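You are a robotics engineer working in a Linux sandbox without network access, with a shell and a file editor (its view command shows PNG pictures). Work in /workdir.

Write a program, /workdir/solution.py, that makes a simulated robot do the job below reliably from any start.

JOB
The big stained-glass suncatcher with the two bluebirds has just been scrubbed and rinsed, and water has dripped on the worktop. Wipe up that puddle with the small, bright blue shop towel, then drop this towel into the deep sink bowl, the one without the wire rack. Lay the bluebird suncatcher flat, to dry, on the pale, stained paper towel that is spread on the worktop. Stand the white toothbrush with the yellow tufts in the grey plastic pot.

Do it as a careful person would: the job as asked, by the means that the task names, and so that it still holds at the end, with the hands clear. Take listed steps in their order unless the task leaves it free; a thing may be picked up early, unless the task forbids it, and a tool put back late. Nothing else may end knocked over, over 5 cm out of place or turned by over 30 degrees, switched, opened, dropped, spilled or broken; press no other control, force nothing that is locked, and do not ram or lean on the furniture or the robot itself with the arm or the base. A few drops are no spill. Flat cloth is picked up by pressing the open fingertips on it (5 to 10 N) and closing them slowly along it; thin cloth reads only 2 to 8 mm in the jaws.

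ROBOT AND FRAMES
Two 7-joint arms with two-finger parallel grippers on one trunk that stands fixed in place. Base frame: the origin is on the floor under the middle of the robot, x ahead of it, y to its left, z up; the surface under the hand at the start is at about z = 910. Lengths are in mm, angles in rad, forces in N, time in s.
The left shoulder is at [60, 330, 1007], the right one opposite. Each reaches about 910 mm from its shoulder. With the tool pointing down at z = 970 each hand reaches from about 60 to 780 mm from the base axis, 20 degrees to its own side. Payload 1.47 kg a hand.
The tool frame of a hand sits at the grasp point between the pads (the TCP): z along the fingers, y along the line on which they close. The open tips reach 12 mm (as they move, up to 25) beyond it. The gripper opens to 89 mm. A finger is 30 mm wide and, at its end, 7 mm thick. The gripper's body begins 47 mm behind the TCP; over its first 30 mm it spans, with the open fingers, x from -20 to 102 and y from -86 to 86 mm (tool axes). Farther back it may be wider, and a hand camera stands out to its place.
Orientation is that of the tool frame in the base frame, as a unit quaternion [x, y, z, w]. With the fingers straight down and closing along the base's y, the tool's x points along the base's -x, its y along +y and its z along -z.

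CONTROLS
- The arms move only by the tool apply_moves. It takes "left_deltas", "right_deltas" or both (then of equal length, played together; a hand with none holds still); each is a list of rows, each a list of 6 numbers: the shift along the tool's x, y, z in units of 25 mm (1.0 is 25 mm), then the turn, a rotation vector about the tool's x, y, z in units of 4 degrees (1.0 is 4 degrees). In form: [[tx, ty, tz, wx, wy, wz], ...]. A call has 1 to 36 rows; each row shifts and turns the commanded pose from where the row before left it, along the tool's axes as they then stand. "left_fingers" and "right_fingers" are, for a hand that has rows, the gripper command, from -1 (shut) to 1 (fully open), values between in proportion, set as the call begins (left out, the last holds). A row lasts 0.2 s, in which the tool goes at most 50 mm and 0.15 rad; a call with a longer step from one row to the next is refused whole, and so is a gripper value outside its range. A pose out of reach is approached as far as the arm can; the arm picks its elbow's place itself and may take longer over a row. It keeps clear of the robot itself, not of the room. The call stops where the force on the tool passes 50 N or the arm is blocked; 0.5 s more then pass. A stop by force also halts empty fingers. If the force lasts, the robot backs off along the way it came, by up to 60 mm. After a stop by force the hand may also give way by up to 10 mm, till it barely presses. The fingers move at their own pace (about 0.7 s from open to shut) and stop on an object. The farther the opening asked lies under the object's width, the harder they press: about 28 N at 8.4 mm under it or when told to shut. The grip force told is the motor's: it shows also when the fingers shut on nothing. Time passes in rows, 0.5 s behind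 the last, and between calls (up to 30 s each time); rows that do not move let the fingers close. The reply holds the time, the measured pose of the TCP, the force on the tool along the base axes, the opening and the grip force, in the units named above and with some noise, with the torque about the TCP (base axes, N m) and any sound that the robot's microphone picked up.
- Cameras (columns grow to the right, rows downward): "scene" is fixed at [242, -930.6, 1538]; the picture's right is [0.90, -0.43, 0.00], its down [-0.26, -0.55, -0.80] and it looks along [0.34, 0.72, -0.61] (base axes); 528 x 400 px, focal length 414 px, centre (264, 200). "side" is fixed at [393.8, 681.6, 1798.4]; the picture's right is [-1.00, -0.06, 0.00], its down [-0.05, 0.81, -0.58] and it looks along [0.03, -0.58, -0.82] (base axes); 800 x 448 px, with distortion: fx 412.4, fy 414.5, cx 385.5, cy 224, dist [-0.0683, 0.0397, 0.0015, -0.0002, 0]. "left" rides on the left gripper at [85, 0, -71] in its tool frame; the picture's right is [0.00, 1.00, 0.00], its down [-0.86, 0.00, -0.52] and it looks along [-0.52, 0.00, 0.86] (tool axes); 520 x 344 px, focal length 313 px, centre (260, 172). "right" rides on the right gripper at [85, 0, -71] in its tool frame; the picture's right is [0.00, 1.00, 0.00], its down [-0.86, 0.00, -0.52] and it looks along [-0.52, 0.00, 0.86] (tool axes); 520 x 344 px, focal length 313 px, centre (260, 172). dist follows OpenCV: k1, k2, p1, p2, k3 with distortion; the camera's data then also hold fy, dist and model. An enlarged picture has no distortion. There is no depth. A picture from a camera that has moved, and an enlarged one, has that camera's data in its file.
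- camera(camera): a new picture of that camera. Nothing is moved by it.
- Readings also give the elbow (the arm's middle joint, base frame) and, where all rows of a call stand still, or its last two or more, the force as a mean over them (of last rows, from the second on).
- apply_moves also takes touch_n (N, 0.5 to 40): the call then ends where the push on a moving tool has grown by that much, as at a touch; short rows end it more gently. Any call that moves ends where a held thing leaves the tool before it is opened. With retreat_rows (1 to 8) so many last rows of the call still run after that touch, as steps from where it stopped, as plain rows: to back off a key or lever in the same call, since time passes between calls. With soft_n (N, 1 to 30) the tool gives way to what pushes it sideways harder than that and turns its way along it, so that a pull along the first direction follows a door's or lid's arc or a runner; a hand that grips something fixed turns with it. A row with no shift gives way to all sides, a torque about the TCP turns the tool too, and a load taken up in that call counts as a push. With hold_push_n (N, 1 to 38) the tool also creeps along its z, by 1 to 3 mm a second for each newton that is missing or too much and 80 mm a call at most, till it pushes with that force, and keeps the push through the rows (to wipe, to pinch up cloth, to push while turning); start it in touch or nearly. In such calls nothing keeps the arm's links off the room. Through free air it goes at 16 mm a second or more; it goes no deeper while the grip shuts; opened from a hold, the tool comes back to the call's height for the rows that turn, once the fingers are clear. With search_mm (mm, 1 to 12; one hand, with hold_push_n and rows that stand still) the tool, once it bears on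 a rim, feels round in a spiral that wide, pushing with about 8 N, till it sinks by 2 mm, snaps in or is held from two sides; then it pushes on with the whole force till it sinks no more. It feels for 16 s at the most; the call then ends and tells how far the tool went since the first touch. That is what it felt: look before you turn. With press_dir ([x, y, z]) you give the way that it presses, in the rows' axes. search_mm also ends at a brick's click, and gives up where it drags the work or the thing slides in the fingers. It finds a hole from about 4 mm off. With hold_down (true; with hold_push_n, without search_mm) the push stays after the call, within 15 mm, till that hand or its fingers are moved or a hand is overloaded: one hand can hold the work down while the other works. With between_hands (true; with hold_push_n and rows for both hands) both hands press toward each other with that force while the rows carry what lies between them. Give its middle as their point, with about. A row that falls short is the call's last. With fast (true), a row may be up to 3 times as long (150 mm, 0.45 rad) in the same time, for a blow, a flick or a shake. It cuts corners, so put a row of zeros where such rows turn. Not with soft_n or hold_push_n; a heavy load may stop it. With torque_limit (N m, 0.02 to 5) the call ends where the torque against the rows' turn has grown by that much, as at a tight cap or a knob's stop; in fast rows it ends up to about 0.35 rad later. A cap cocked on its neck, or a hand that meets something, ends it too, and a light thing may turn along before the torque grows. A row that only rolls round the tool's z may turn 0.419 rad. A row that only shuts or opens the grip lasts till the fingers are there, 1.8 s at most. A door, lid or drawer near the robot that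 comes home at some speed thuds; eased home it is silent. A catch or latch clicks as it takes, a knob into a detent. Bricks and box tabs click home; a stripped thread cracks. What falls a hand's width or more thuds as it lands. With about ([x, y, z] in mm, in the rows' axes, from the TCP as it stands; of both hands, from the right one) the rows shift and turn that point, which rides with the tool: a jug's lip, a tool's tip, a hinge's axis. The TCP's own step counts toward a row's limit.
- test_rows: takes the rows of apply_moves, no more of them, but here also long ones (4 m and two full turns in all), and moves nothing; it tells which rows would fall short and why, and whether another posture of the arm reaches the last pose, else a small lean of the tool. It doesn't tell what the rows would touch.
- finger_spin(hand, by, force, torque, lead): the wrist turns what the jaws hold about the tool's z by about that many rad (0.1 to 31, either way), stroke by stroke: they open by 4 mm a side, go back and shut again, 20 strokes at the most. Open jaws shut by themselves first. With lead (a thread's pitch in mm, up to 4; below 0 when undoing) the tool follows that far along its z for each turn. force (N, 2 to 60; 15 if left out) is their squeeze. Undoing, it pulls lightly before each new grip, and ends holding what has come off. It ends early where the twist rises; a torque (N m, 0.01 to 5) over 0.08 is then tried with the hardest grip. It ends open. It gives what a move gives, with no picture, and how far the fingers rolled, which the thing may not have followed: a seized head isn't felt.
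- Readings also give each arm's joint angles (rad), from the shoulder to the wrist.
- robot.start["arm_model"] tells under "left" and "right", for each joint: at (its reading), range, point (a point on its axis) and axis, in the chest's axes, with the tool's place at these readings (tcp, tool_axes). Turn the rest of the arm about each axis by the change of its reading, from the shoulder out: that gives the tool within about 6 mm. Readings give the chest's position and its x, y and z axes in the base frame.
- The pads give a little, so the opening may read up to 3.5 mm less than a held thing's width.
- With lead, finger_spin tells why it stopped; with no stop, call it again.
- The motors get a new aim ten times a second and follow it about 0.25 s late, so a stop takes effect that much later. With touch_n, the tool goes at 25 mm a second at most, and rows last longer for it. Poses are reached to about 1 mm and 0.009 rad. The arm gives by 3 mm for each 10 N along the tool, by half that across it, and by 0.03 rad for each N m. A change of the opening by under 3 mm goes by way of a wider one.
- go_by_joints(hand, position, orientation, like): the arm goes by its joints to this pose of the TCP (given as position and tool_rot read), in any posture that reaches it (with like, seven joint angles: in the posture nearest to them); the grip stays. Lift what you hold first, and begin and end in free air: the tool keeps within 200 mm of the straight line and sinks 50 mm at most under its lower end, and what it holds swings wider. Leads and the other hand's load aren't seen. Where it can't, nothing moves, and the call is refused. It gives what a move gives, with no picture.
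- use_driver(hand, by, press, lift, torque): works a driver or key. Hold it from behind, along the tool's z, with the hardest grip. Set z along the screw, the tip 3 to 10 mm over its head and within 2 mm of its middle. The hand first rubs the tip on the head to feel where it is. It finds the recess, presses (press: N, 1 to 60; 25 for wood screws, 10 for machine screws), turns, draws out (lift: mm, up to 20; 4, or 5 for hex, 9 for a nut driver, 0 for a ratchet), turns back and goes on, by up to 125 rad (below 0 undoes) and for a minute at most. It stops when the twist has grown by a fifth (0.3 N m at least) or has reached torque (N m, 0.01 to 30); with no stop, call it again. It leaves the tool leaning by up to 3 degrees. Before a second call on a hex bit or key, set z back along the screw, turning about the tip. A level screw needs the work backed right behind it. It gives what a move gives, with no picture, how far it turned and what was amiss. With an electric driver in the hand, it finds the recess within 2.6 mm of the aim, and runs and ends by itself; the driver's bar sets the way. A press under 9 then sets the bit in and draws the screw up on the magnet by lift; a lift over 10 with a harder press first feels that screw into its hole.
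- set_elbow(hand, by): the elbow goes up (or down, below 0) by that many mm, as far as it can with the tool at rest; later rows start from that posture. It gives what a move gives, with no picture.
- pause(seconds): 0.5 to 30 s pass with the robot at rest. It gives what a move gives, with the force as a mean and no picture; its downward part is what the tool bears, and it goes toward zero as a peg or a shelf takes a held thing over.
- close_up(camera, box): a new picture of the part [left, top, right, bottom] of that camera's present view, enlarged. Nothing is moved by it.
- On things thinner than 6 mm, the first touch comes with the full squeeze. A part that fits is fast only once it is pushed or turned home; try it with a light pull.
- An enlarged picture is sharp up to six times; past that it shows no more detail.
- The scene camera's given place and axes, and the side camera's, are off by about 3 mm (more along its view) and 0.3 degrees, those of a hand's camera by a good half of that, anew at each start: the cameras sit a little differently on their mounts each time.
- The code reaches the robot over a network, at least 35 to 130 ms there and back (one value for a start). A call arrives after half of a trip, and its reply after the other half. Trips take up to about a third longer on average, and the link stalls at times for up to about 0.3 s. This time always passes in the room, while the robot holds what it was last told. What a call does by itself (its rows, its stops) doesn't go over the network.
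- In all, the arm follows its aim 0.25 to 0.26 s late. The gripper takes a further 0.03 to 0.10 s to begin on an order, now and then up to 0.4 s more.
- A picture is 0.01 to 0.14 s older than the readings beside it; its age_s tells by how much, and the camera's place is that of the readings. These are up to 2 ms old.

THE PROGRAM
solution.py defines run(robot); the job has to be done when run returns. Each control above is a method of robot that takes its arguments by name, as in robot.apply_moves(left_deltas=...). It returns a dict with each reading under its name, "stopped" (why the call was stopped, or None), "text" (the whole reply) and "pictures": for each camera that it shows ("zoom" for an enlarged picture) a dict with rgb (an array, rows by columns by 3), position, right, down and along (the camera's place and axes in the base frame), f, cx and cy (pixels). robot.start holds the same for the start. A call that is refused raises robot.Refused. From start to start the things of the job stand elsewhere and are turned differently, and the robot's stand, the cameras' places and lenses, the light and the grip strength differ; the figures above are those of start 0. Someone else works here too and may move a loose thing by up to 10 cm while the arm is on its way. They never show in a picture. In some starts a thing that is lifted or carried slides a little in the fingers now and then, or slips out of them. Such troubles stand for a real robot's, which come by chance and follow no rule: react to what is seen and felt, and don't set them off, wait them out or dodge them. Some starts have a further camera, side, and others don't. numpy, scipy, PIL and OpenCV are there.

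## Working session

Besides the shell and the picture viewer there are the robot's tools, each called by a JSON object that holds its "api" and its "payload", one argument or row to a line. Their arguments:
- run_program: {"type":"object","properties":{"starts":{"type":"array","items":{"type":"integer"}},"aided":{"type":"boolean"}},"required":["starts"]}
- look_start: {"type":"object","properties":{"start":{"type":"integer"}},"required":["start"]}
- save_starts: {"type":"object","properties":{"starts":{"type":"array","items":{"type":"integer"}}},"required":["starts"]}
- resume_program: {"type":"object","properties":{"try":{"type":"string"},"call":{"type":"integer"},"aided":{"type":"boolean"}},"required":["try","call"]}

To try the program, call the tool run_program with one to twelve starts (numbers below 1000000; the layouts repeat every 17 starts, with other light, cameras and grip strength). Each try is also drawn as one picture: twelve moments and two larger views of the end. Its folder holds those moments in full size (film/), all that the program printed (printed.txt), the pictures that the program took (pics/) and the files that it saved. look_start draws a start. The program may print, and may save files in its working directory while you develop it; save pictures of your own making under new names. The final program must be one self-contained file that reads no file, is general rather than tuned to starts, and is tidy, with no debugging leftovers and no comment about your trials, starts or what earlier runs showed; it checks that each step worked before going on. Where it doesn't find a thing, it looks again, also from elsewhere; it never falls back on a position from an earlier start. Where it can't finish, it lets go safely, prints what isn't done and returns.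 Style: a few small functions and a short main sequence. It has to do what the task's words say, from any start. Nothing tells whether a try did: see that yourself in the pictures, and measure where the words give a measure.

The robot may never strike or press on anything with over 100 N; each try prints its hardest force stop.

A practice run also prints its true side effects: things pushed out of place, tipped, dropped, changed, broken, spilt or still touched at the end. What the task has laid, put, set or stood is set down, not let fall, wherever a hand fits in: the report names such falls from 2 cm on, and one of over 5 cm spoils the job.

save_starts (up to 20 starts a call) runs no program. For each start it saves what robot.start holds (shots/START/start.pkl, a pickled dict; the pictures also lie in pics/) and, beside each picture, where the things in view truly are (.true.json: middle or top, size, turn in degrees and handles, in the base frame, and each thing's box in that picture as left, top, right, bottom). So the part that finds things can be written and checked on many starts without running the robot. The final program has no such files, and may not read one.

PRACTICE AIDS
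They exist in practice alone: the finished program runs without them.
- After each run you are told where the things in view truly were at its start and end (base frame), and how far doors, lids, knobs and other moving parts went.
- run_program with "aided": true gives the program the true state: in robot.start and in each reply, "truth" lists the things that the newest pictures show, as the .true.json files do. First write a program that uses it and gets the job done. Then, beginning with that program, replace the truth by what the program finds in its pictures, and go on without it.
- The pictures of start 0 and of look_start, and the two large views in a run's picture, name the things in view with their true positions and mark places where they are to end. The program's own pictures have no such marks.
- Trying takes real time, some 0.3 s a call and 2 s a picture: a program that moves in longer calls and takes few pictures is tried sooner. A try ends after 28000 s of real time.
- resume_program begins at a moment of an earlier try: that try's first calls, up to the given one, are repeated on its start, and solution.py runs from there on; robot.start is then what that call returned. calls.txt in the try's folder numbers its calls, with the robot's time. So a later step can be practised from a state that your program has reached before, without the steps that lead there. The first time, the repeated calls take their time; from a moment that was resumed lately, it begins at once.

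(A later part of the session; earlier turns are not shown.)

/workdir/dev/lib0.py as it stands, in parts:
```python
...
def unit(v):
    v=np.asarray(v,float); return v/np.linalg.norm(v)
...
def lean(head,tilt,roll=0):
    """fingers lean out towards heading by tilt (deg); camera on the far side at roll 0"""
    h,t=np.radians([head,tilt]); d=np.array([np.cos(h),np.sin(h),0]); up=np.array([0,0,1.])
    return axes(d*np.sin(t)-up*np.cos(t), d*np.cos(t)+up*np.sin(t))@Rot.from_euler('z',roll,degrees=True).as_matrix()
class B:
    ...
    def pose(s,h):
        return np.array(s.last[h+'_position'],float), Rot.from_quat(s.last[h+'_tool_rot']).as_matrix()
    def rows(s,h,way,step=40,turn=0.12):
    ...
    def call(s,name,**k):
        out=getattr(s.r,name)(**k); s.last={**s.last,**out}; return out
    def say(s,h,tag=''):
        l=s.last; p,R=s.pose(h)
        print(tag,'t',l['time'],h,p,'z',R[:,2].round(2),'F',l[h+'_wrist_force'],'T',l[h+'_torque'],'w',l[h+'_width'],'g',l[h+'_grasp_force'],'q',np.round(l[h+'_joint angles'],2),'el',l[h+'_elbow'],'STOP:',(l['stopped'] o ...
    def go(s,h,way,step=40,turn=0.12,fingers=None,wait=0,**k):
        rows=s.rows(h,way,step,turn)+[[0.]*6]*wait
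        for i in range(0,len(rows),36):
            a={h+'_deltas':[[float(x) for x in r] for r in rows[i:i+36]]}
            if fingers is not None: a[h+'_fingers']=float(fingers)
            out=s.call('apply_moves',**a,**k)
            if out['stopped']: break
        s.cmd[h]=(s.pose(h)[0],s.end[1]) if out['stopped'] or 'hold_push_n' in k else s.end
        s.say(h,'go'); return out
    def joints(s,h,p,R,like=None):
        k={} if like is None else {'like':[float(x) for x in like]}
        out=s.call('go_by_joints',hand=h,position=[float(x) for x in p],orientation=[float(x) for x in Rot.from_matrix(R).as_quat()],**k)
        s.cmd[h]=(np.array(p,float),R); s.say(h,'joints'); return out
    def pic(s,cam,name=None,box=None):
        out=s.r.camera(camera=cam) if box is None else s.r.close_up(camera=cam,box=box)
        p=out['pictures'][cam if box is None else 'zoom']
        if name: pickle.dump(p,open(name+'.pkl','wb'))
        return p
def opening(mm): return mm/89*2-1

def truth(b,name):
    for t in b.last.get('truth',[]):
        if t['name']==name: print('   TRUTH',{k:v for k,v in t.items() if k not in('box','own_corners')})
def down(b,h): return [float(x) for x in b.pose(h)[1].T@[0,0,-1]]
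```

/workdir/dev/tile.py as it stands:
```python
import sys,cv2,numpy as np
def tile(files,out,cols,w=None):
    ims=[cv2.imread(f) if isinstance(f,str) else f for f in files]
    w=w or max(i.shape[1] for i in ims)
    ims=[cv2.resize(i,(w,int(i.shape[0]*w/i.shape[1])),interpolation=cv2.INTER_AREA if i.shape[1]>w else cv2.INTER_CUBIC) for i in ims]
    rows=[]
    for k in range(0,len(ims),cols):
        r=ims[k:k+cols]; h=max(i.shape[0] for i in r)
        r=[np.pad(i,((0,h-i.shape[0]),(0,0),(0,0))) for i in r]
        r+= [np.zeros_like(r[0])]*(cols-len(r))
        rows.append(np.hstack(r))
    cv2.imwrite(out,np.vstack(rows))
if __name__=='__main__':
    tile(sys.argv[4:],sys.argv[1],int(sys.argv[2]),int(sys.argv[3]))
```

{"api": "resume_program", "payload": {
  "try": "005_start0",
  "call": 48,
  "aided": true
}}

```text
start 0: the program ran to its end; ended at 105 s after 22 calls; force stops 0; side effects: none; picture: runs/006_start0/film.png
truly, at the start (base frame, mm): shop towel middle [861.0, -64.0, 919.0], its own corners [[791.0, 14.0, 916.0], [796.0, -148.0, 922.0], [934.0, -127.0, 937.0], [931.0, 10.0, 925.0]], 82% lying open; deep sink bowl top [525.0, -410.0, 692.0], turned -90.0 degrees; bluebird suncatcher middle [663.0, -282.0, 923.0], turned -88.0 degrees; stained paper towel middle [635.0, 45.0, 911.0], its own corners [[493.0, 155.0, 910.0], [499.0, -72.0, 911.0], [777.0, -65.0, 912.0], [771.0, 162.0, 911.0]], 100% lying open; yellow tufted toothbrush middle [346.0, 140.0, 916.0], turned -91.0 degrees; brush pot top [373.0, 447.0, 914.0], turned 73.0 degrees; brush pot middle [373.0, 447.0, 960.0], turned 73.0 degrees; towel unit drawer middle [464.0, 30.0, 788.0], slid to 0.0 (shut 0.0, open 475.0)
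truly, at the end (base frame, mm): shop towel middle [364.0, -404.0, 710.0], its own corners [[327.0, -350.0, 705.0], [317.0, -458.0, 728.0], [432.0, -450.0, 703.0], [360.0, -386.0, 693.0]], 33% lying open; deep sink bowl top [525.0, -410.0, 692.0], turned -90.0 degrees; bluebird suncatcher middle [681.0, -289.0, 923.0], turned -91.0 degrees; stained paper towel middle [635.0, 45.0, 911.0], its own corners [[493.0, 155.0, 910.0], [499.0, -72.0, 911.0], [777.0, -65.0, 912.0], [771.0, 162.0, 911.0]], 100% lying open; yellow tufted toothbrush middle [346.0, 140.0, 916.0], turned -91.0 degrees; brush pot top [373.0, 447.0, 914.0], turned 73.0 degrees; brush pot middle [373.0, 447.0, 960.0], turned 73.0 degrees; mixer tap spout middle [702.0, -475.0, 1188.0], turned to 0.0 degrees (shut 0.0, open 60.0); tap lever middle [790.0, -535.0, 989.0], turned to 0.0 degrees (shut 0.0, open 40.0); heart suncatcher middle [543.0, 470.0, 912.0], turned -82.0 degrees; towel unit drawer middle [464.0, 30.0, 788.0], slid to 0.0 (shut 0.0, open 475.0); supply unit drawer middle [464.0, 430.0, 788.0], slid to 0.0 (shut 0.0, open 475.0); star suncatcher middle [697.0, 473.0, 912.0], turned -76.0 degrees; leaf suncatcher middle [569.0, 584.0, 912.0], turned -96.0 degrees
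truly, parts that move: towel unit drawer slides from 0 (shut) to 475 (open) mm: 0 at the start, 0 to 0 on the way, 0 at the end; supply unit drawer slides from 0 (shut) to 475 (open) mm: 0 at the start, 0 to 0 on the way, 0 at the end; mixer tap spout turns from 0 (shut) to 60 (open) degrees: 0 at the start, 0 to 0 on the way, 0 at the end; tap lever turns from 0 (shut) to 40 (open) degrees: 0 at the start, 0 to 0 on the way, 0 at the end
.03  1.34  1.81  2.73 -1.38  1.32  0.73] el [-24.1, -602.4, 1087.3] STOP: 
go t 88.3 right [ 417.7 -331.3 1098.7] z [ 0.52 -0.   -0.86] F [-0.9, 0.4, -0.2] T [-0.04, -0.04, -0.01] w 88.9 g 0.1 q [-1.93  1.25  2.52  2.46 -1.01  1.44  0.8 ] el [-2.1, -587.7, 1138.5] STOP: 
   TRUTH {'name': 'shop towel', 'centre': [364.0, -404.0, 710.0], 'corners': [[432.0, -450.0, 703.0], [413.0, -384.0, 704.0], [327.0, -350.0, 705.0], [317.0, -458.0, 728.0]], 'top_z': 745.0, 'lies_open': 0.33}
go t 92.2 right [ 626.2 -284.1 1019.4] z [ 0.02 -0.43 -0.9 ] F [0.1, 0.4, -0.3] T [-0.02, 0.02, 0.03] w 88.9 g 0.1 q [-2.18 -0.54  2.17  1.46 -0.    1.36  1.61] el [194.6, -209.9, 1243.1] STOP: 
go t 93.5 right [ 623.7 -278.7  951. ] z [ 0.02 -0.43 -0.9 ] F [-0.1, -0.2, -0.1] T [0.01, 0.0, 0.0] w 88.9 g 0.2 q [-2.15 -0.58  2.2   1.61  0.02  1.2   1.65] el [196.6, -199.7, 1237.6] STOP: 
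go t 94.5 right [ 626.4 -276.9  955.3] z [ 0.02 -0.43 -0.9 ] F [0.1, -0.7, -0.1] T [-0.01, -0.02, 0.04] w 88.9 g 0.0 q [-2.16 -0.59  2.2   1.59  0.02  1.22  1.65] el [200.8, -198.0, 1234.6] STOP: 
go t 95.5 right [ 625.3 -276.5  955.6] z [ 0.02 -0.43 -0.9 ] F [-0.3, -0.6, -0.6] T [-0.01, 0.02, 0.0] w 88.9 g 0.1 q [-2.15 -0.58  2.2   1.6   0.02  1.22  1.65] el [199.7, -198.8, 1233.0] STOP: 
go t 97.5 right [ 626.4 -277.1  942.3] z [ 0.02 -0.43 -0.9 ] F [-0.7, 1.2, 2.4] T [0.02, 0.13, 0.01] w 88.9 g 0.5 q [-2.16 -0.6   2.2   1.61  0.04  1.19  1.64] el [202.9, -191.8, 1230.5] STOP: stopped in row 6 (right hand): the force on the tool changed by as muc
go t 99.4 right [ 629.3 -277.4  953.3] z [ 0.03 -0.42 -0.91] F [0.0, -0.2, 0.6] T [0.03, 0.02, 0.02] w 0.0 g 22.2 q [-2.15 -0.59  2.18  1.6   0.04  1.19  1.64] el [201.0, -198.3, 1234.5] STOP: stopped in row 4 (right hand): the held thing left the tool; the comma
   TRUTH {'name': 'bluebird suncatcher', 'centre': [681.0, -289.0, 922.0], 'size': [391.0, 262.0, 5.0], 'yaw': -91.0, 'tilt': 0, 'foot_top_z': [920.0, 925.0]}
go t 101.8 right [ 628.8 -276.9  982.4] z [ 0.03 -0.42 -0.91] F [0.7, -0.4, -0.2] T [-0.03, 0.03, 0.0] w 0.0 g 22.7 q [-2.14 -0.58  2.15  1.55  0.04  1.26  1.62] el [199.8, -198.8, 1236.7] STOP: 
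   TRUTH {'name': 'bluebird suncatcher', 'centre': [681.0, -289.0, 923.0], 'size': [391.0, 262.0, 5.0], 'yaw': -91.0, 'tilt': 0, 'foot_top_z': [920.0, 925.0]}
 t 104.5 right [ 628.8 -276.9  982.3] z [ 0.03 -0.42 -0.91] F [0.4, -0.2, -0.8] T [0.02, 0.0, -0.01] w 0.0 g 22.6 q [-2.14 -0.58  2.15  1.55  0.04  1.26  1.62] el [199.8, -198.8, 1236.7] STOP:
```

```bash
cd /workdir; head -4 runs/006_start0/printed.txt | cut -c1-250; cat runs/006_start0/calls.txt | tail -23 | tr '\n' ';'; P=runs/006_start0/pics; ls $P | grep png | tr '\n' ' '; python3 dev/tile.py view/a.png 3 520 $(ls $P/*.png | grep -v 000_ | head -9)
```

```text
go t 78.4 left [ 400.8  230.3 1130.6] z [ 0.47 -0.81 -0.35] F [0.5, -0.7, 0.1] T [-0.02, 0.0, 0.01] w 88.7 g 0.2 q [ 0.69 -1.16 -0.66  2.75  0.5   0.62 -1.23] el [-110.9, 516.1, 1163.6] STOP: 
go t 82.6 right [ 389.5 -390.5  837.6] z [ 0.18 -0.   -0.98] F [-0.3, -0.3, 0.1] T [0.0, 0.01, 0.02] w 2.7 g 10.1 q [-2.03  1.34  1.81  2.73 -1.38  1.32  0.73] el [-24.1, -602.4, 1087.3] STOP: 
go t 84.7 right [ 389.5 -390.3  837.3] z [ 0.18 -0.   -0.98] F [0.8, 1.1, 0.0] T [0.02, 0.01, 0.05] w 88.9 g 0.1 q [-2.03  1.34  1.81  2.73 -1.38  1.32  0.73] el [-24.1, -602.4, 1087.3] STOP: 
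go t 88.3 right [ 417.7 -331.3 1098.7] z [ 0.52 -0.   -0.86] F [-0.9, 0.4, -0.2] T [-0.04, -0.04, -0.01] w 88.9 g 0.1 q [-1.93  1.25  2.52  2.46 -1.01  1.44  0.8 ] el [-2.1, -587.7, 1138.5] STOP: 
48 76.5 s apply_moves;49 78.4 s apply_moves;50 82.6 s apply_moves;51 82.7 s camera;52 84.7 s apply_moves;53 84.8 s camera;54 88.3 s apply_moves;55 88.4 s camera;56 92.2 s apply_moves;57 92.3 s camera;58 93.5 s apply_moves;59 94.5 s apply_moves;60 95.5 s apply_moves;61 95.5 s camera;62 95.6 s camera;63 97.5 s apply_moves;64 97.5 s camera;65 99.4 s apply_moves;66 99.5 s camera;67 101.8 s apply_moves;68 101.9 s camera;69 104.5 s pause;70 104.6 s camera;067_right.png 069_right.png 072_right.png 074_right.png 079_right.png 080_scene.png 082_right.png 084_right.png 087_right.png 089_scene.png 
```

View /workdir/view/a.png

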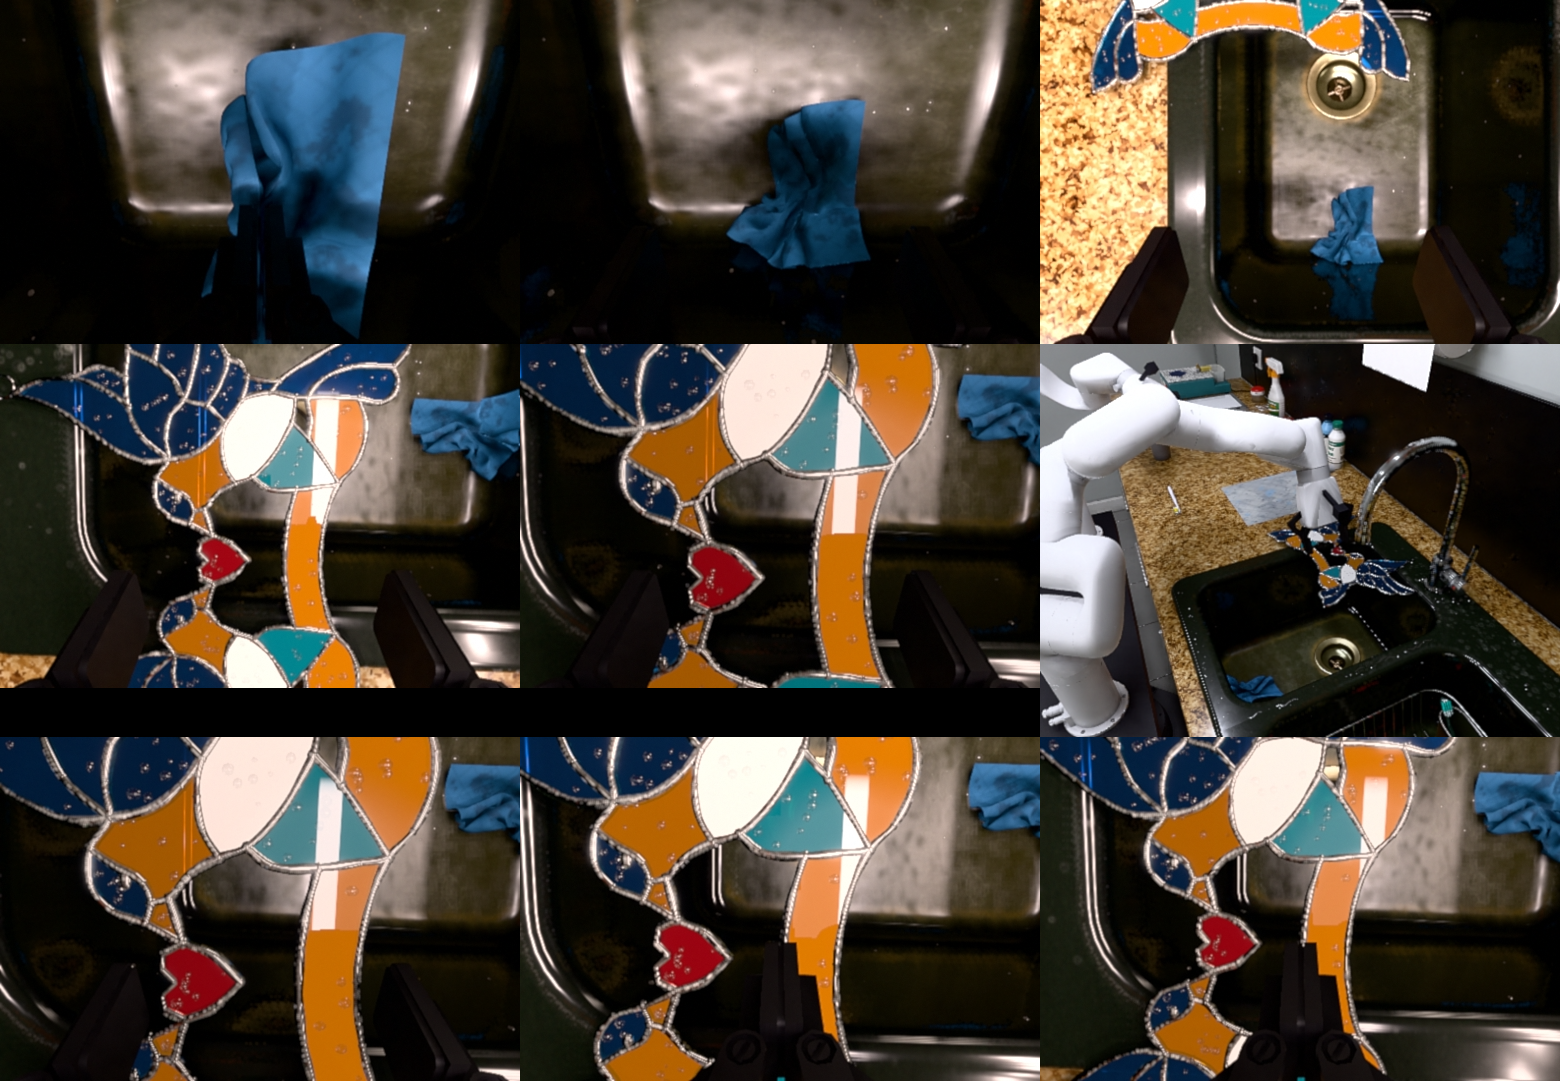

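```bash
cd /workdir; cat >> dev/lib0.py <<'E'
def fine(b,h,p,R,**k):
    b.go(h,[(p,R)],wait=1,**k)
    for i in range(2):
        e=np.array(p)-b.pose(h)[0]
        if np.linalg.norm(e)<0.9: break
        b.go(h,[(b.cmd[h][0]+e,None)],wait=1)
def sun(b,cam='right'):
    b.call('camera',camera=cam); truth(b,'bluebird suncatcher')
E
cat > dev/e6.py <<'E'
def run(robot):
    b=B(robot)
    R=lean(-88,25); g=np.array([595.5,-284.3,0])
    fine(b,'right',g+[0,4,962],R,fingers=opening(48))
    b.go('right',[(b.cmd['right'][0]+[0,0,-28],None)],step=4,touch_n=3,wait=1)
    b.pic('right','r5')
    b.go('right',[],wait=5,fingers=-1)
    sun(b)
    b.go('right',[(b.cmd['right'][0]+[0,0,30],None)],step=5,wait=3)
    sun(b)
    b.call('pause',seconds=3); b.say('right'); sun(b)
    b.pic('scene','s5')
    b.go('right',[(b.cmd['right'][0]+[-20,100,0],None),([600,-20,980],lean(-30,25)),([635,7,980],lean(0,25))],step=15,turn=0.06,wait=2)
    sun(b); b.pic('scene','s6')
    b.go('right',[([635,7,950],None)],step=10)
    b.go('right',[([635,7,920],None)],step=3,touch_n=6)
    b.call('pause',seconds=1); b.say('right'); sun(b)
    b.go('right',[],wait=4,fingers=opening(44))
    sun(b)
    b.go('right',[(b.cmd['right'][0]+[0,0,40],None),([560,0,1130],lean(0,31))],step=15,wait=1)
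    sun(b)
E
cat dev/lib0.py dev/e6.py > solution.py
```

```text
(no output)
```

{"api": "resume_program", "payload": {
  "try": "006_start0",
  "call": 56,
  "aided": true
}}

```text
start 0: the program ran to its end; ended at 124 s after 23 calls; force stops 0; side effects: none; picture: runs/007_start0/film.png
truly, at the start (base frame, mm): shop towel middle [861.0, -64.0, 919.0], its own corners [[791.0, 14.0, 916.0], [796.0, -148.0, 922.0], [934.0, -127.0, 937.0], [931.0, 10.0, 925.0]], 82% lying open; deep sink bowl top [525.0, -410.0, 692.0], turned -90.0 degrees; bluebird suncatcher middle [663.0, -282.0, 923.0], turned -88.0 degrees; stained paper towel middle [635.0, 45.0, 911.0], its own corners [[493.0, 155.0, 910.0], [499.0, -72.0, 911.0], [777.0, -65.0, 912.0], [771.0, 162.0, 911.0]], 100% lying open; yellow tufted toothbrush middle [346.0, 140.0, 916.0], turned -91.0 degrees; brush pot top [373.0, 447.0, 914.0], turned 73.0 degrees; brush pot middle [373.0, 447.0, 960.0], turned 73.0 degrees; towel unit drawer middle [464.0, 30.0, 788.0], slid to 0.0 (shut 0.0, open 475.0)
truly, at the end (base frame, mm): shop towel middle [364.0, -404.0, 710.0], its own corners [[327.0, -350.0, 705.0], [317.0, -458.0, 728.0], [432.0, -450.0, 703.0], [360.0, -386.0, 693.0]], 33% lying open; deep sink bowl top [525.0, -410.0, 692.0], turned -90.0 degrees; bluebird suncatcher middle [639.0, 75.0, 913.0], turned -1.0 degrees; stained paper towel middle [635.0, 45.0, 910.0], its own corners [[492.0, 155.0, 910.0], [499.0, -72.0, 911.0], [777.0, -65.0, 910.0], [771.0, 163.0, 910.0]], 100% lying open; yellow tufted toothbrush middle [346.0, 140.0, 916.0], turned -91.0 degrees; brush pot top [373.0, 447.0, 914.0], turned 73.0 degrees; brush pot middle [373.0, 447.0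, 960.0], turned 73.0 degrees; polish bottle cap middle [880.0, 130.0, 1053.0], turned -85.0 degrees; towel unit drawer middle [464.0, 30.0, 788.0], slid to 0.0 (shut 0.0, open 475.0); heart suncatcher middle [543.0, 470.0, 912.0], turned -82.0 degrees; polish bottle middle [880.0, 130.0, 984.0], turned -85.0 degrees; patina bottle cap middle [885.0, 200.0, 1053.0], turned -100.0 degrees; supply unit drawer middle [464.0, 430.0, 788.0], slid to 0.0 (shut 0.0, open 475.0); patina bottle middle [885.0, 200.0, 984.0], turned -100.0 degrees; fresh paper towel middle [827.0, -200.0, 1393.0], its own corners [[808.0, -87.0, 1289.0], [808.0, -313.0, 1289.0], [895.0, -313.0, 1446.0], [895.0, -87.0, 1446.0]], 42% lying open; star suncatcher middle [697.0, 473.0, 912.0], turned -76.0 degrees
truly, parts that move: towel unit drawer slides from 0 (shut) to 475 (open) mm: 0 at the start, 0 to 0 on the way, 0 at the end; supply unit drawer slides from 0 (shut) to 475 (open) mm: 0 at the start, 0 to 0 on the way, 0 at the end; mixer tap spout turns from 0 (shut) to 60 (open) degrees: 0 at the start, 0 to 0 on the way, 0 at the end; tap lever turns from 0 (shut) to 40 (open) degrees: 0 at the start, 0 to 0 on the way, 0 at the end
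.5, -4.6] T [0.02, 0.24, 0.01] w 34.9 g 28.3 q [-2.06 -0.47  2.14  1.71 -0.04  1.21  1.68] el [173.9, -209.8, 1254.8] STOP: 
   TRUTH {'name': 'bluebird suncatcher', 'centre': [664.0, -283.0, 951.0], 'size': [391.0, 262.0, 5.0], 'yaw': -89.0, 'tilt': 0, 'foot_top_z': [947.0, 954.0]}
 t 105.6 right [ 596.1 -280.5  965. ] z [ 0.01 -0.42 -0.91] F [0.9, -0.4, -3.3] T [0.0, 0.23, 0.02] w 34.9 g 27.5 q [-2.06 -0.47  2.14  1.71 -0.04  1.21  1.68] el [173.9, -209.8, 1254.8] STOP: 
   TRUTH {'name': 'bluebird suncatcher', 'centre': [664.0, -283.0, 951.0], 'size': [391.0, 262.0, 5.0], 'yaw': -89.0, 'tilt': 0, 'foot_top_z': [947.0, 954.0]}
go t 113.4 right [633.8   7.4 979.6] z [ 0.43 -0.   -0.9 ] F [0.1, -0.2, -4.4] T [-0.25, 0.0, -0.01] w 34.9 g 28.2 q [-2.1  -0.46  2.6   1.62 -0.01  0.75  0.6 ] el [169.1, -196.9, 1250.7] STOP: 
   TRUTH {'name': 'bluebird suncatcher', 'centre': [639.0, 75.0, 966.0], 'size': [391.0, 262.0, 5.0], 'yaw': -1.0, 'tilt': 1, 'foot_top_z': [961.0, 970.0]}
go t 114.8 right [633.8   7.  950.8] z [ 0.42  0.   -0.91] F [0.8, 0.5, -4.4] T [-0.25, 0.08, -0.04] w 34.9 g 28.1 q [-2.09 -0.49  2.59  1.66  0.01  0.69  0.59] el [174.2, -191.5, 1247.9] STOP: 
go t 116.8 right [634.    7.5 939.6] z [ 0.42  0.   -0.91] F [0.7, 0.0, -2.3] T [-0.25, 0.01, 0.01] w 34.9 g 27.0 q [-2.09 -0.51  2.58  1.67  0.03  0.66  0.59] el [171.9, -184.0, 1241.5] STOP: stopped in row 7 (right hand): the force on the tool changed by as muc
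 t 118.4 right [633.8   7.7 939.6] z [ 0.42  0.   -0.91] F [-0.1, -1.1, -1.8] T [-0.27, 0.03, 0.01] w 34.9 g 27.7 q [-2.09 -0.51  2.58  1.67  0.03  0.66  0.59] el [171.9, -184.0, 1241.5] STOP: 
   TRUTH {'name': 'bluebird suncatcher', 'centre': [639.0, 76.0, 926.0], 'size': [391.0, 262.0, 5.0], 'yaw': -1.0, 'tilt': 0, 'foot_top_z': [922.0, 929.0]}
go t 120.0 right [633.8   7.7 939.6] z [ 0.42  0.   -0.91] F [0.2, 0.7, -0.4] T [-0.01, -0.03, 0.03] w 44.4 g 0.0 q [-2.09 -0.51  2.58  1.67  0.03  0.66  0.59] el [171.9, -184.0, 1241.5] STOP: 
   TRUTH {'name': 'bluebird suncatcher', 'centre': [639.0, 75.0, 913.0], 'size': [391.0, 262.0, 5.0], 'yaw': -1.0, 'tilt': 0, 'foot_top_z': [911.0, 916.0]}
go t 123.9 right [ 558.9   -1.8 1129.6] z [ 0.51  0.   -0.86] F [-0.8, -0.6, 0.1] T [-0.01, -0.07, 0.0] w 44.4 g 0.1 q [-1.77 -0.1   2.42  1.66 -0.31  0.99  0.78] el [107.5, -271.3, 1295.4] STOP: 
   TRUTH {'name': 'bluebird suncatcher', 'centre': [639.0, 75.0, 913.0], 'size': [391.0, 262.0, 5.0], 'yaw': -1.0, 'tilt': 0, 'foot_top_z': [911.0, 916.0]}
```

```bash
cd /workdir; head -8 runs/007_start0/printed.txt | cut -c1-220; tail -24 runs/007_start0/calls.txt | tr '\n' ';'; P=runs/007_start0/pics; python3 dev/tile.py view/a.png 3 520 $(ls $P/*.png | grep -v 000_ | sed -n '1p;3p;7p;8p;9p;10p')
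```

```text
go t 93.4 right [ 592.6 -280.1  958.5] z [ 0.02 -0.42 -0.91] F [-0.9, 0.7, 0.4] T [0.01, 0.0, 0.01] w 48.2 g 0.0 q [-2.04 -0.46  2.14  1.75 -0.06  1.18  1.7 ] el [171.7, -212.4, 1255.4] STOP: 
go t 94.4 right [ 596.1 -279.7  962.7] z [ 0.02 -0.42 -0.91] F [-0.3, 0.3, -0.3] T [0.01, 0.03, -0.01] w 47.9 g 0.0 q [-2.06 -0.47  2.15  1.72 -0.04  1.19  1.69] el [172.4, -212.0, 1254.2] STOP: 
go t 95.4 right [ 596.  -279.7  962.7] z [ 0.02 -0.42 -0.91] F [0.4, 0.6, 0.5] T [-0.02, -0.03, -0.01] w 47.9 g 0.1 q [-2.05 -0.47  2.15  1.72 -0.05  1.19  1.69] el [172.4, -212.0, 1254.2] STOP: 
go t 97.6 right [ 595.4 -280.2  936.2] z [ 0.02 -0.42 -0.91] F [0.8, 1.1, 0.0] T [-0.01, 0.03, 0.01] w 47.9 g 0.1 q [-2.05 -0.5   2.15  1.77 -0.02  1.13  1.7 ] el [177.1, -199.2, 1250.8] STOP: 
go t 99.5 right [ 595.2 -280.1  936.4] z [ 0.02 -0.42 -0.91] F [-0.2, 1.5, 0.3] T [-0.17, -0.13, -0.05] w 34.9 g 27.7 q [-2.05 -0.5   2.15  1.77 -0.02  1.13  1.7 ] el [178.6, -202.2, 1251.2] STOP: 
   TRUTH {'name': 'bluebird suncatcher', 'centre': [663.0, -282.0, 923.0], 'size': [391.0, 262.0, 5.0], 'yaw': -88.0, 'tilt': 0, 'foot_top_z': [920.0, 925.0]}
go t 101.9 right [ 596.1 -280.5  964.9] z [ 0.01 -0.42 -0.91] F [-0.4, -0.5, -4.6] T [0.02, 0.24, 0.01] w 34.9 g 28.3 q [-2.06 -0.47  2.14  1.71 -0.04  1.21  1.68] el [173.9, -209.8, 1254.8] STOP: 
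   TRUTH {'name': 'bluebird suncatcher', 'centre': [664.0, -283.0, 951.0], 'size': [391.0, 262.0, 5.0], 'yaw': -89.0, 'tilt': 0, 'foot_top_z': [947.0, 954.0]}
56 92.2 s apply_moves;57 93.4 s apply_moves;58 94.4 s apply_moves;59 95.4 s apply_moves;60 97.6 s apply_moves;61 97.7 s camera;62 99.5 s apply_moves;63 99.5 s camera;64 101.9 s apply_moves;65 102.0 s camera;66 105.6 s pause;67 105.7 s camera;68 105.8 s camera;69 113.4 s apply_moves;70 113.5 s camera;71 113.6 s camera;72 114.8 s apply_moves;73 116.8 s apply_moves;74 118.4 s pause;75 118.4 s camera;76 120.0 s apply_moves;77 120.1 s camera;78 123.9 s apply_moves;79 124.0 s camera;
```

View /workdir/view/a.png

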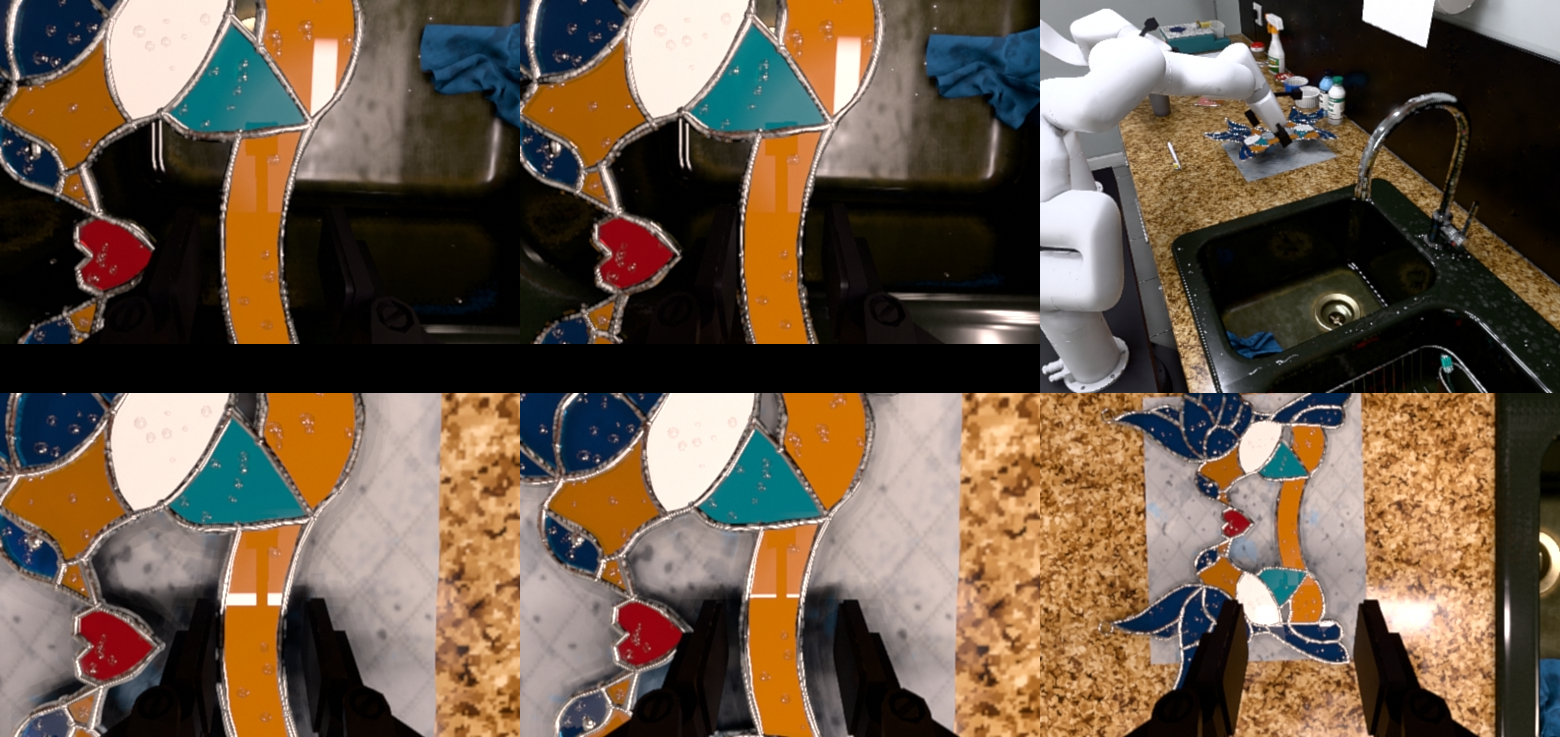

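```bash
cd /workdir
cat > dev/e7.py <<'E'
def run(robot):
    b=B(robot)
    b.go('right',[([420,-200,1200],lean(20,50))],wait=1)
    T=40; R=lean(89,T)
    print(robot.test_rows(left_deltas=b.rows('left',[([380,200,1130],lean(0,31)),([346,110,1030],R),([346,110,940],R)],400,1))['text'])
    b.go('left',[([380,200,1130],lean(0,31)),([346,110,1030],R)],fingers=opening(36),wait=1)
    b.pic('left','l0')
    corner=R@[-15,0,24]
    g=np.array([349,112,911.5])-corner
    b.go('left',[(g+[0,0,25],R)],step=20); b.go('left',[(g+[0,0,8],R)],step=5,wait=1)
    b.pic('left','l1')
    b.go('left',[(g-[0,0,8],R)],step=3,touch_n=3)
    b.go('left',[(b.cmd['left'][0]+[0,0,2.5],R)],step=3)
    b.go('left',[],wait=5,fingers=-1)
    p0=b.pose('left')[0]
    b.go('left',[(b.cmd['left'][0]+[0,0,30],R)],step=8,wait=1)
    b.pic('left','l2'); b.call('camera',camera='scene'); truth(b,'yellow tufted toothbrush')
    end=R.T@(np.array([347.4,219.5,916])-p0); print('end in tool',end)
    Q=Rot.from_euler('z',110,degrees=True).as_matrix()@Rot.from_rotvec(-np.pi/2*unit([np.sin(np.radians(89)),-np.cos(np.radians(89)),0])).as_matrix()@R
    print(Q.round(2))
    top=np.array([373,447,1040])-Q@end
    way=[([346,130,1100],R),([350,300,1170],Rot.from_rotvec(-np.pi/2*unit([1,0,0])).as_matrix()@R),(top,Q)]
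    print(robot.test_rows(left_deltas=b.rows('left',way+[(top-[0,0,125],Q)],400,1))['text'])
    b.go('left',way,step=25,turn=0.09,wait=1)
    b.pic('left','l3'); b.call('camera',camera='side'); truth(b,'yellow tufted toothbrush')
    b.go('left',[(top-[0,0,110],Q)],step=10,touch_n=4)
    b.go('left',[(top-[0,0,135],Q)],step=3,touch_n=2.5)
    b.pic('left','l4'); b.call('camera',camera='side'); truth(b,'yellow tufted toothbrush')
    b.go('left',[],wait=4,fingers=opening(30))
    b.pic('left','l5')
    b.go('left',[(b.cmd['left'][0]-Q[:,2]*70,Q),(b.cmd['left'][0]-Q[:,2]*70+[0,0,80],Q)],step=12,wait=2)
    b.pic('left','l6'); b.call('camera',camera='side'); truth(b,'yellow tufted toothbrush')
E
cat dev/lib0.py dev/e7.py > solution.py
```

```text
(no output)
```

{"api": "resume_program", "payload": {
  "try": "007_start0",
  "call": 78,
  "aided": true
}}

```text
start 0: the program ran to its end; ended at 165 s after 27 calls; force stops 0; side effects: none; picture: runs/008_start0/film.png
truly, at the start (base frame, mm): shop towel middle [861.0, -64.0, 919.0], its own corners [[791.0, 14.0, 916.0], [796.0, -148.0, 922.0], [934.0, -127.0, 937.0], [931.0, 10.0, 925.0]], 82% lying open; deep sink bowl top [525.0, -410.0, 692.0], turned -90.0 degrees; bluebird suncatcher middle [663.0, -282.0, 923.0], turned -88.0 degrees; stained paper towel middle [635.0, 45.0, 911.0], its own corners [[493.0, 155.0, 910.0], [499.0, -72.0, 911.0], [777.0, -65.0, 912.0], [771.0, 162.0, 911.0]], 100% lying open; yellow tufted toothbrush middle [346.0, 140.0, 916.0], turned -91.0 degrees; brush pot top [373.0, 447.0, 914.0], turned 73.0 degrees; brush pot middle [373.0, 447.0, 960.0], turned 73.0 degrees; towel unit drawer middle [464.0, 30.0, 788.0], slid to 0.0 (shut 0.0, open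 475.0)
truly, at the end (base frame, mm): shop towel middle [364.0, -404.0, 710.0], its own corners [[327.0, -350.0, 705.0], [317.0, -458.0, 728.0], [432.0, -450.0, 703.0], [360.0, -386.0, 693.0]], 33% lying open; deep sink bowl top [525.0, -410.0, 692.0], turned -90.0 degrees; bluebird suncatcher middle [639.0, 75.0, 913.0], turned -1.0 degrees; stained paper towel middle [635.0, 45.0, 910.0], its own corners [[492.0, 155.0, 910.0], [499.0, -72.0, 911.0], [777.0, -65.0, 910.0], [771.0, 163.0, 910.0]], 100% lying open; yellow tufted toothbrush middle [383.0, 433.0, 982.0], turned 13.0 degrees; brush pot top [372.0, 448.0, 914.0], turned 76.0 degrees; brush pot middle [372.0, 448.0, 960.0], turned 76.0 degrees; heart suncatcher middle [543.0, 470.0, 912.0], turned -82.0 degrees; leaf suncatcher middle [569.0, 584.0, 912.0], turned -96.0 degrees; mixer tap spout middle [702.0, -475.0, 1188.0], turned to 0.0 degrees (shut 0.0, open 60.0); supply unit drawer middle [464.0, 430.0, 788.0], slid to 0.0 (shut 0.0, open 475.0); fresh paper towel middle [827.0, -200.0, 1393.0], its own corners [[808.0, -87.0, 1289.0], [808.0, -313.0, 1289.0], [895.0, -313.0, 1446.0], [895.0, -87.0, 1446.0]], 42% lying open
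truly, parts that move: towel unit drawer slides from 0 (shut) to 475 (open) mm: 0 at the start, 0 to 0 on the way, 0 at the end; mixer tap spout turns from 0 (shut) to 60 (open) degrees: 0 at the start, 0 to 0 on the way, 0 at the end; tap lever turns from 0 (shut) to 40 (open) degrees: 0 at the start, 0 to 0 on the way, 0 at the end; supply unit drawer slides from 0 (shut) to 475 (open) mm: 0 at the start, 0 to 0 on the way, 0 at the end
2] T [0.0, -0.03, 0.01] w 35.5 g 0.1 q [-0.94 -1.2   1.43  2.03  0.49  1.63  1.7 ] el [-58.9, 78.9, 1119.4] STOP: stopped in row 6 (left hand): the force on the tool changed by as much
go t 137.5 left [349.7 108.4 940.5] z [ 0.01  0.64 -0.76] F [-0.3, -0.2, 0.2] T [0.01, 0.01, 0.03] w 35.5 g 0.0 q [-0.94 -1.2   1.43  2.03  0.48  1.63  1.7 ] el [-55.8, 79.8, 1118.3] STOP: 
go t 139.5 left [349.8 108.5 941.4] z [ 0.01  0.64 -0.76] F [0.1, 0.1, 1.1] T [-0.02, 0.04, 0.0] w 5.9 g 26.8 q [-0.94 -1.2   1.43  2.03  0.48  1.63  1.7 ] el [-55.8, 79.8, 1118.3] STOP: 
go t 141.1 left [348.9 108.2 971.5] z [ 0.01  0.64 -0.76] F [-0.3, 0.2, 0.1] T [-0.01, -0.01, 0.0] w 5.9 g 26.8 q [-0.95 -1.18  1.38  1.98  0.44  1.68  1.68] el [-53.7, 83.4, 1129.8] STOP: 
   TRUTH {'name': 'yellow tufted toothbrush', 'centre': [345.0, 140.0, 945.0], 'size': [12.0, 18.0, 159.0], 'yaw': -105.0, 'tilt': 89, 'foot_top_z': [939.0, 952.0]}
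end in tool [68.65909091 -4.33685158 90.76916301]
[[-0.61 -0.33  0.72]
 [-0.21  0.95  0.25]
 [-0.77 -0.   -0.64]]
every row is in reach
go t 152.0 left [ 347.7  442.1 1149.1] z [ 0.72  0.25 -0.65] F [0.7, 0.2, 0.0] T [0.02, 0.0, -0.01] w 5.9 g 26.6 q [-1.44 -1.48  0.36  2.66  1.06  1.36  2.27] el [40.8, 43.6, 1083.1] STOP: 
   TRUTH {'name': 'yellow tufted toothbrush', 'centre': [373.0, 446.0, 1117.0], 'size': [12.0, 18.0, 159.0], 'yaw': 19.0, 'tilt': 1, 'foot_top_z': [1037.0, 1197.0]}
go t 157.2 left [ 347.   442.1 1039. ] z [ 0.72  0.25 -0.65] F [0.7, -0.8, 0.4] T [-0.02, 0.01, 0.01] w 5.9 g 27.1 q [-1.4  -1.78  0.59  2.98  1.31  1.38  2.22] el [39.2, 32.3, 988.6] STOP: 
go t 159.6 left [ 347.1  442.3 1027.6] z [ 0.72  0.25 -0.65] F [0.5, 0.2, -0.6] T [0.0, 0.01, 0.03] w 5.9 g 26.8 q [-1.38 -1.8   0.63  3.01  1.35  1.37  2.23] el [33.5, 37.3, 981.8] STOP: 
   TRUTH {'name': 'yellow tufted toothbrush', 'centre': [373.0, 447.0, 996.0], 'size': [12.0, 18.0, 159.0], 'yaw': 19.0, 'tilt': 1, 'foot_top_z': [916.0, 1075.0]}
go t 161.4 left [ 347.2  442.2 1027.7] z [ 0.72  0.25 -0.65] F [0.2, 0.3, -0.2] T [-0.01, 0.0, -0.01] w 29.5 g 0.0 q [-1.38 -1.8   0.63  3.01  1.35  1.37  2.23] el [33.5, 37.3, 981.8] STOP: 
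go t 165.1 left [ 296.9  424.6 1151.9] z [ 0.72  0.25 -0.64] F [0.3, 0.9, 0.2] T [-0.01, -0.01, -0.02] w 29.5 g 0.0 q [-1.54 -1.61  0.19  2.68  0.97  1.58  2.23] el [61.9, 37.5, 1045.3] STOP: 
   TRUTH {'name': 'yellow tufted toothbrush', 'centre': [383.0, 433.0, 982.0], 'size': [12.0, 18.0, 159.0], 'yaw': 13.0, 'tilt': 29, 'foot_top_z': [908.0, 1057.0]}
```

```bash
cd /workdir; head -7 runs/008_start0/printed.txt | cut -c1-220;  P=runs/008_start0/pics; python3 dev/tile.py view/a.png 3 520 $(ls $P/*.png | grep -v 000_ | sed -n '1p;2p;3p;5p;6p;7p;8p;9p;10p')
```

```text
go t 126.1 right [ 420.9 -198.  1201.8] z [ 0.72  0.26 -0.64] F [0.7, 0.5, 0.1] T [0.0, 0.0, -0.04] w 44.7 g 0.0 q [-1.98  1.06  2.7   2.42 -0.87  0.97  0.65] el [-9.3, -552.4, 1190.4] STOP: 
every row is in reach
go t 131.8 left [ 345.1  110.6 1029.4] z [ 0.01  0.64 -0.76] F [0.2, -1.0, -0.5] T [0.0, -0.01, 0.01] w 35.5 g 0.0 q [-0.96 -1.13  1.28  1.89  0.36  1.78  1.64] el [-46.8, 89.5, 1143.6] STOP: 
go t 133.3 left [347.7 108.4 965.9] z [ 0.01  0.65 -0.76] F [-0.4, 0.0, 0.2] T [-0.02, 0.01, -0.01] w 35.5 g 0.1 q [-0.94 -1.18  1.38  2.    0.45  1.67  1.68] el [-52.8, 83.1, 1125.6] STOP: 
go t 134.9 left [348.3 108.8 947. ] z [ 0.01  0.64 -0.76] F [-0.4, 0.5, -0.3] T [-0.01, -0.01, 0.03] w 35.5 g 0.0 q [-0.94 -1.2   1.41  2.02  0.48  1.64  1.69] el [-59.8, 82.6, 1120.8] STOP: 
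go t 136.7 left [348.6 108.1 938.6] z [ 0.01  0.64 -0.76] F [0.1, 0.3, -0.2] T [0.0, -0.03, 0.01] w 35.5 g 0.1 q [-0.94 -1.2   1.43  2.03  0.49  1.63  1.7 ] el [-58.9, 78.9, 1119.4] STOP: stopped in row 6 (left hand): th
go t 137.5 left [349.7 108.4 940.5] z [ 0.01  0.64 -0.76] F [-0.3, -0.2, 0.2] T [0.01, 0.01, 0.03] w 35.5 g 0.0 q [-0.94 -1.2   1.43  2.03  0.48  1.63  1.7 ] el [-55.8, 79.8, 1118.3] STOP: 
```

View /workdir/view/a.png

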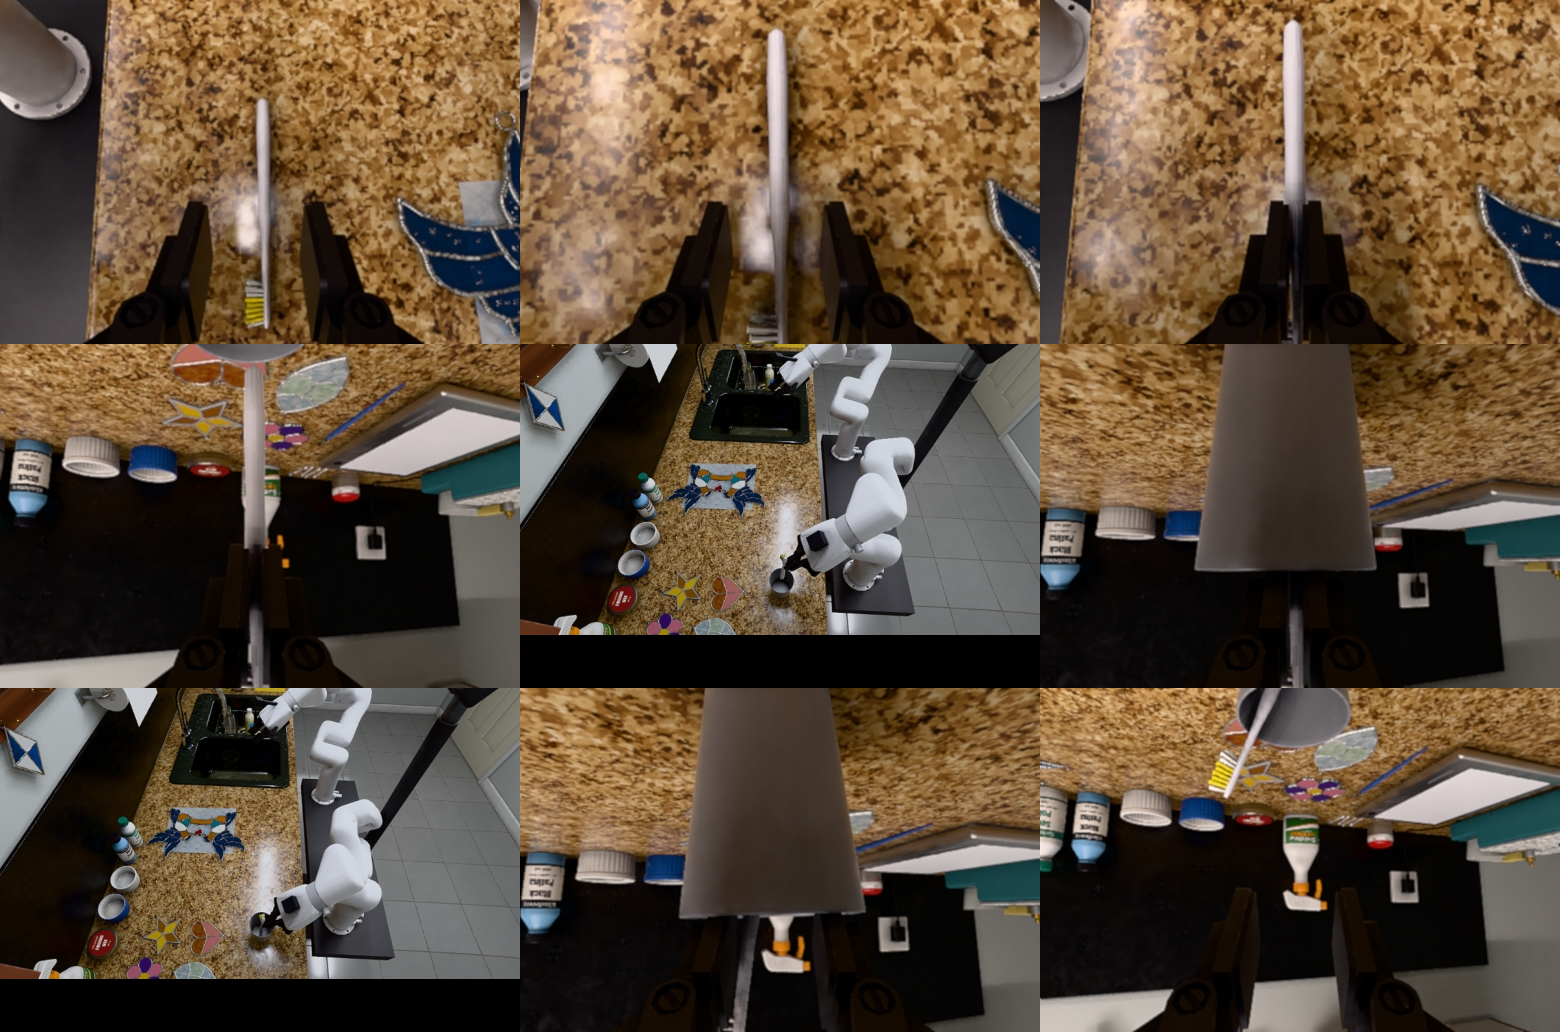

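```bash
cd /workdir
cat > dev/e8.py <<'E'
HOME=[-0.1,-0.8,0.2,2.1,0.1,1.25,0.1]
def run(robot):
    b=B(robot); T={}
    def note(out):
        for t in out.get('truth',[]): T[t['name']+('_top' if 'top' in t else '')]=t
    def pic(h,n):
        out=robot.camera(camera=h); note(out); pickle.dump(out['pictures'][h],open(n+'.pkl','wb'))
    note(robot.start)
    for h in ('left','right'): pickle.dump(robot.start['pictures'][h],open('start_'+h+'.pkl','wb'))
    def cam_at(h,c,R): b.go(h,[(np.array(c)-R@[85,0,-71],R)],wait=1)
    for h,s in (('left',1),('right',-1)):
        b.joints(h,[400,s*300,1250],lean(0,31),HOME)
    for h,s in (('left',1),('right',-1)):
        for k,(x,y,t) in enumerate([(440,130,50),(440,130,22),(440,430,22),(440,430,50)]):
            cam_at(h,[x+(25 if t<30 else 0),s*y,1390],lean(0,t)); pic(h,f'sv_{h}{k}')
        b.go(h,[([380,s*430,1250],lean(0,31))])
    c=np.array(T['bluebird suncatcher']['centre']); o=c-[663,-282,923]; o[2]=0
    h='right'
    cam_at(h,o+[600,-282,1290],lean(0,40)); pic(h,'sun_top')
    b.go(h,[(o+[560,-250,1100],lean(-45,25)),(o+[595,-284,1020],lean(-88,25))],wait=1); pic(h,'sun_near')
    b.go(h,[(o+[450,-200,1150],lean(0,31))])
    if o[1]>90:
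        b.go(h,[([380,-430,1250],lean(0,31))]); h='left'
    cam_at(h,o+[700,-64,1200],lean(0,55)); pic(h,'towel')
    cam_at(h,o+[470,0,1180],lean(0,10)); pic(h,'puddle')
    if h=='right': b.go(h,[([380,-430,1250],lean(0,31))]); h='left'
    cam_at(h,o+[440,140,1190],lean(0,15)); pic(h,'brush')
    p=np.array(T['brush pot']['centre']); p[2]=1260; p[0]=max(p[0]-30,370)
    cam_at(h,p,lean(0,31)); pic(h,'pot')
    pickle.dump(T,open('truth.pkl','wb'))
E
cat dev/lib0.py dev/e8.py | sed "s/s.say(h,'go'); return out/(out['stopped'] or np.linalg.norm(s.pose(h)[0]-s.end[0])>8) and s.say(h,'go'); return out/; s/s.say(h,'joints'); //" > solution.py
```

```text
(no output)
```

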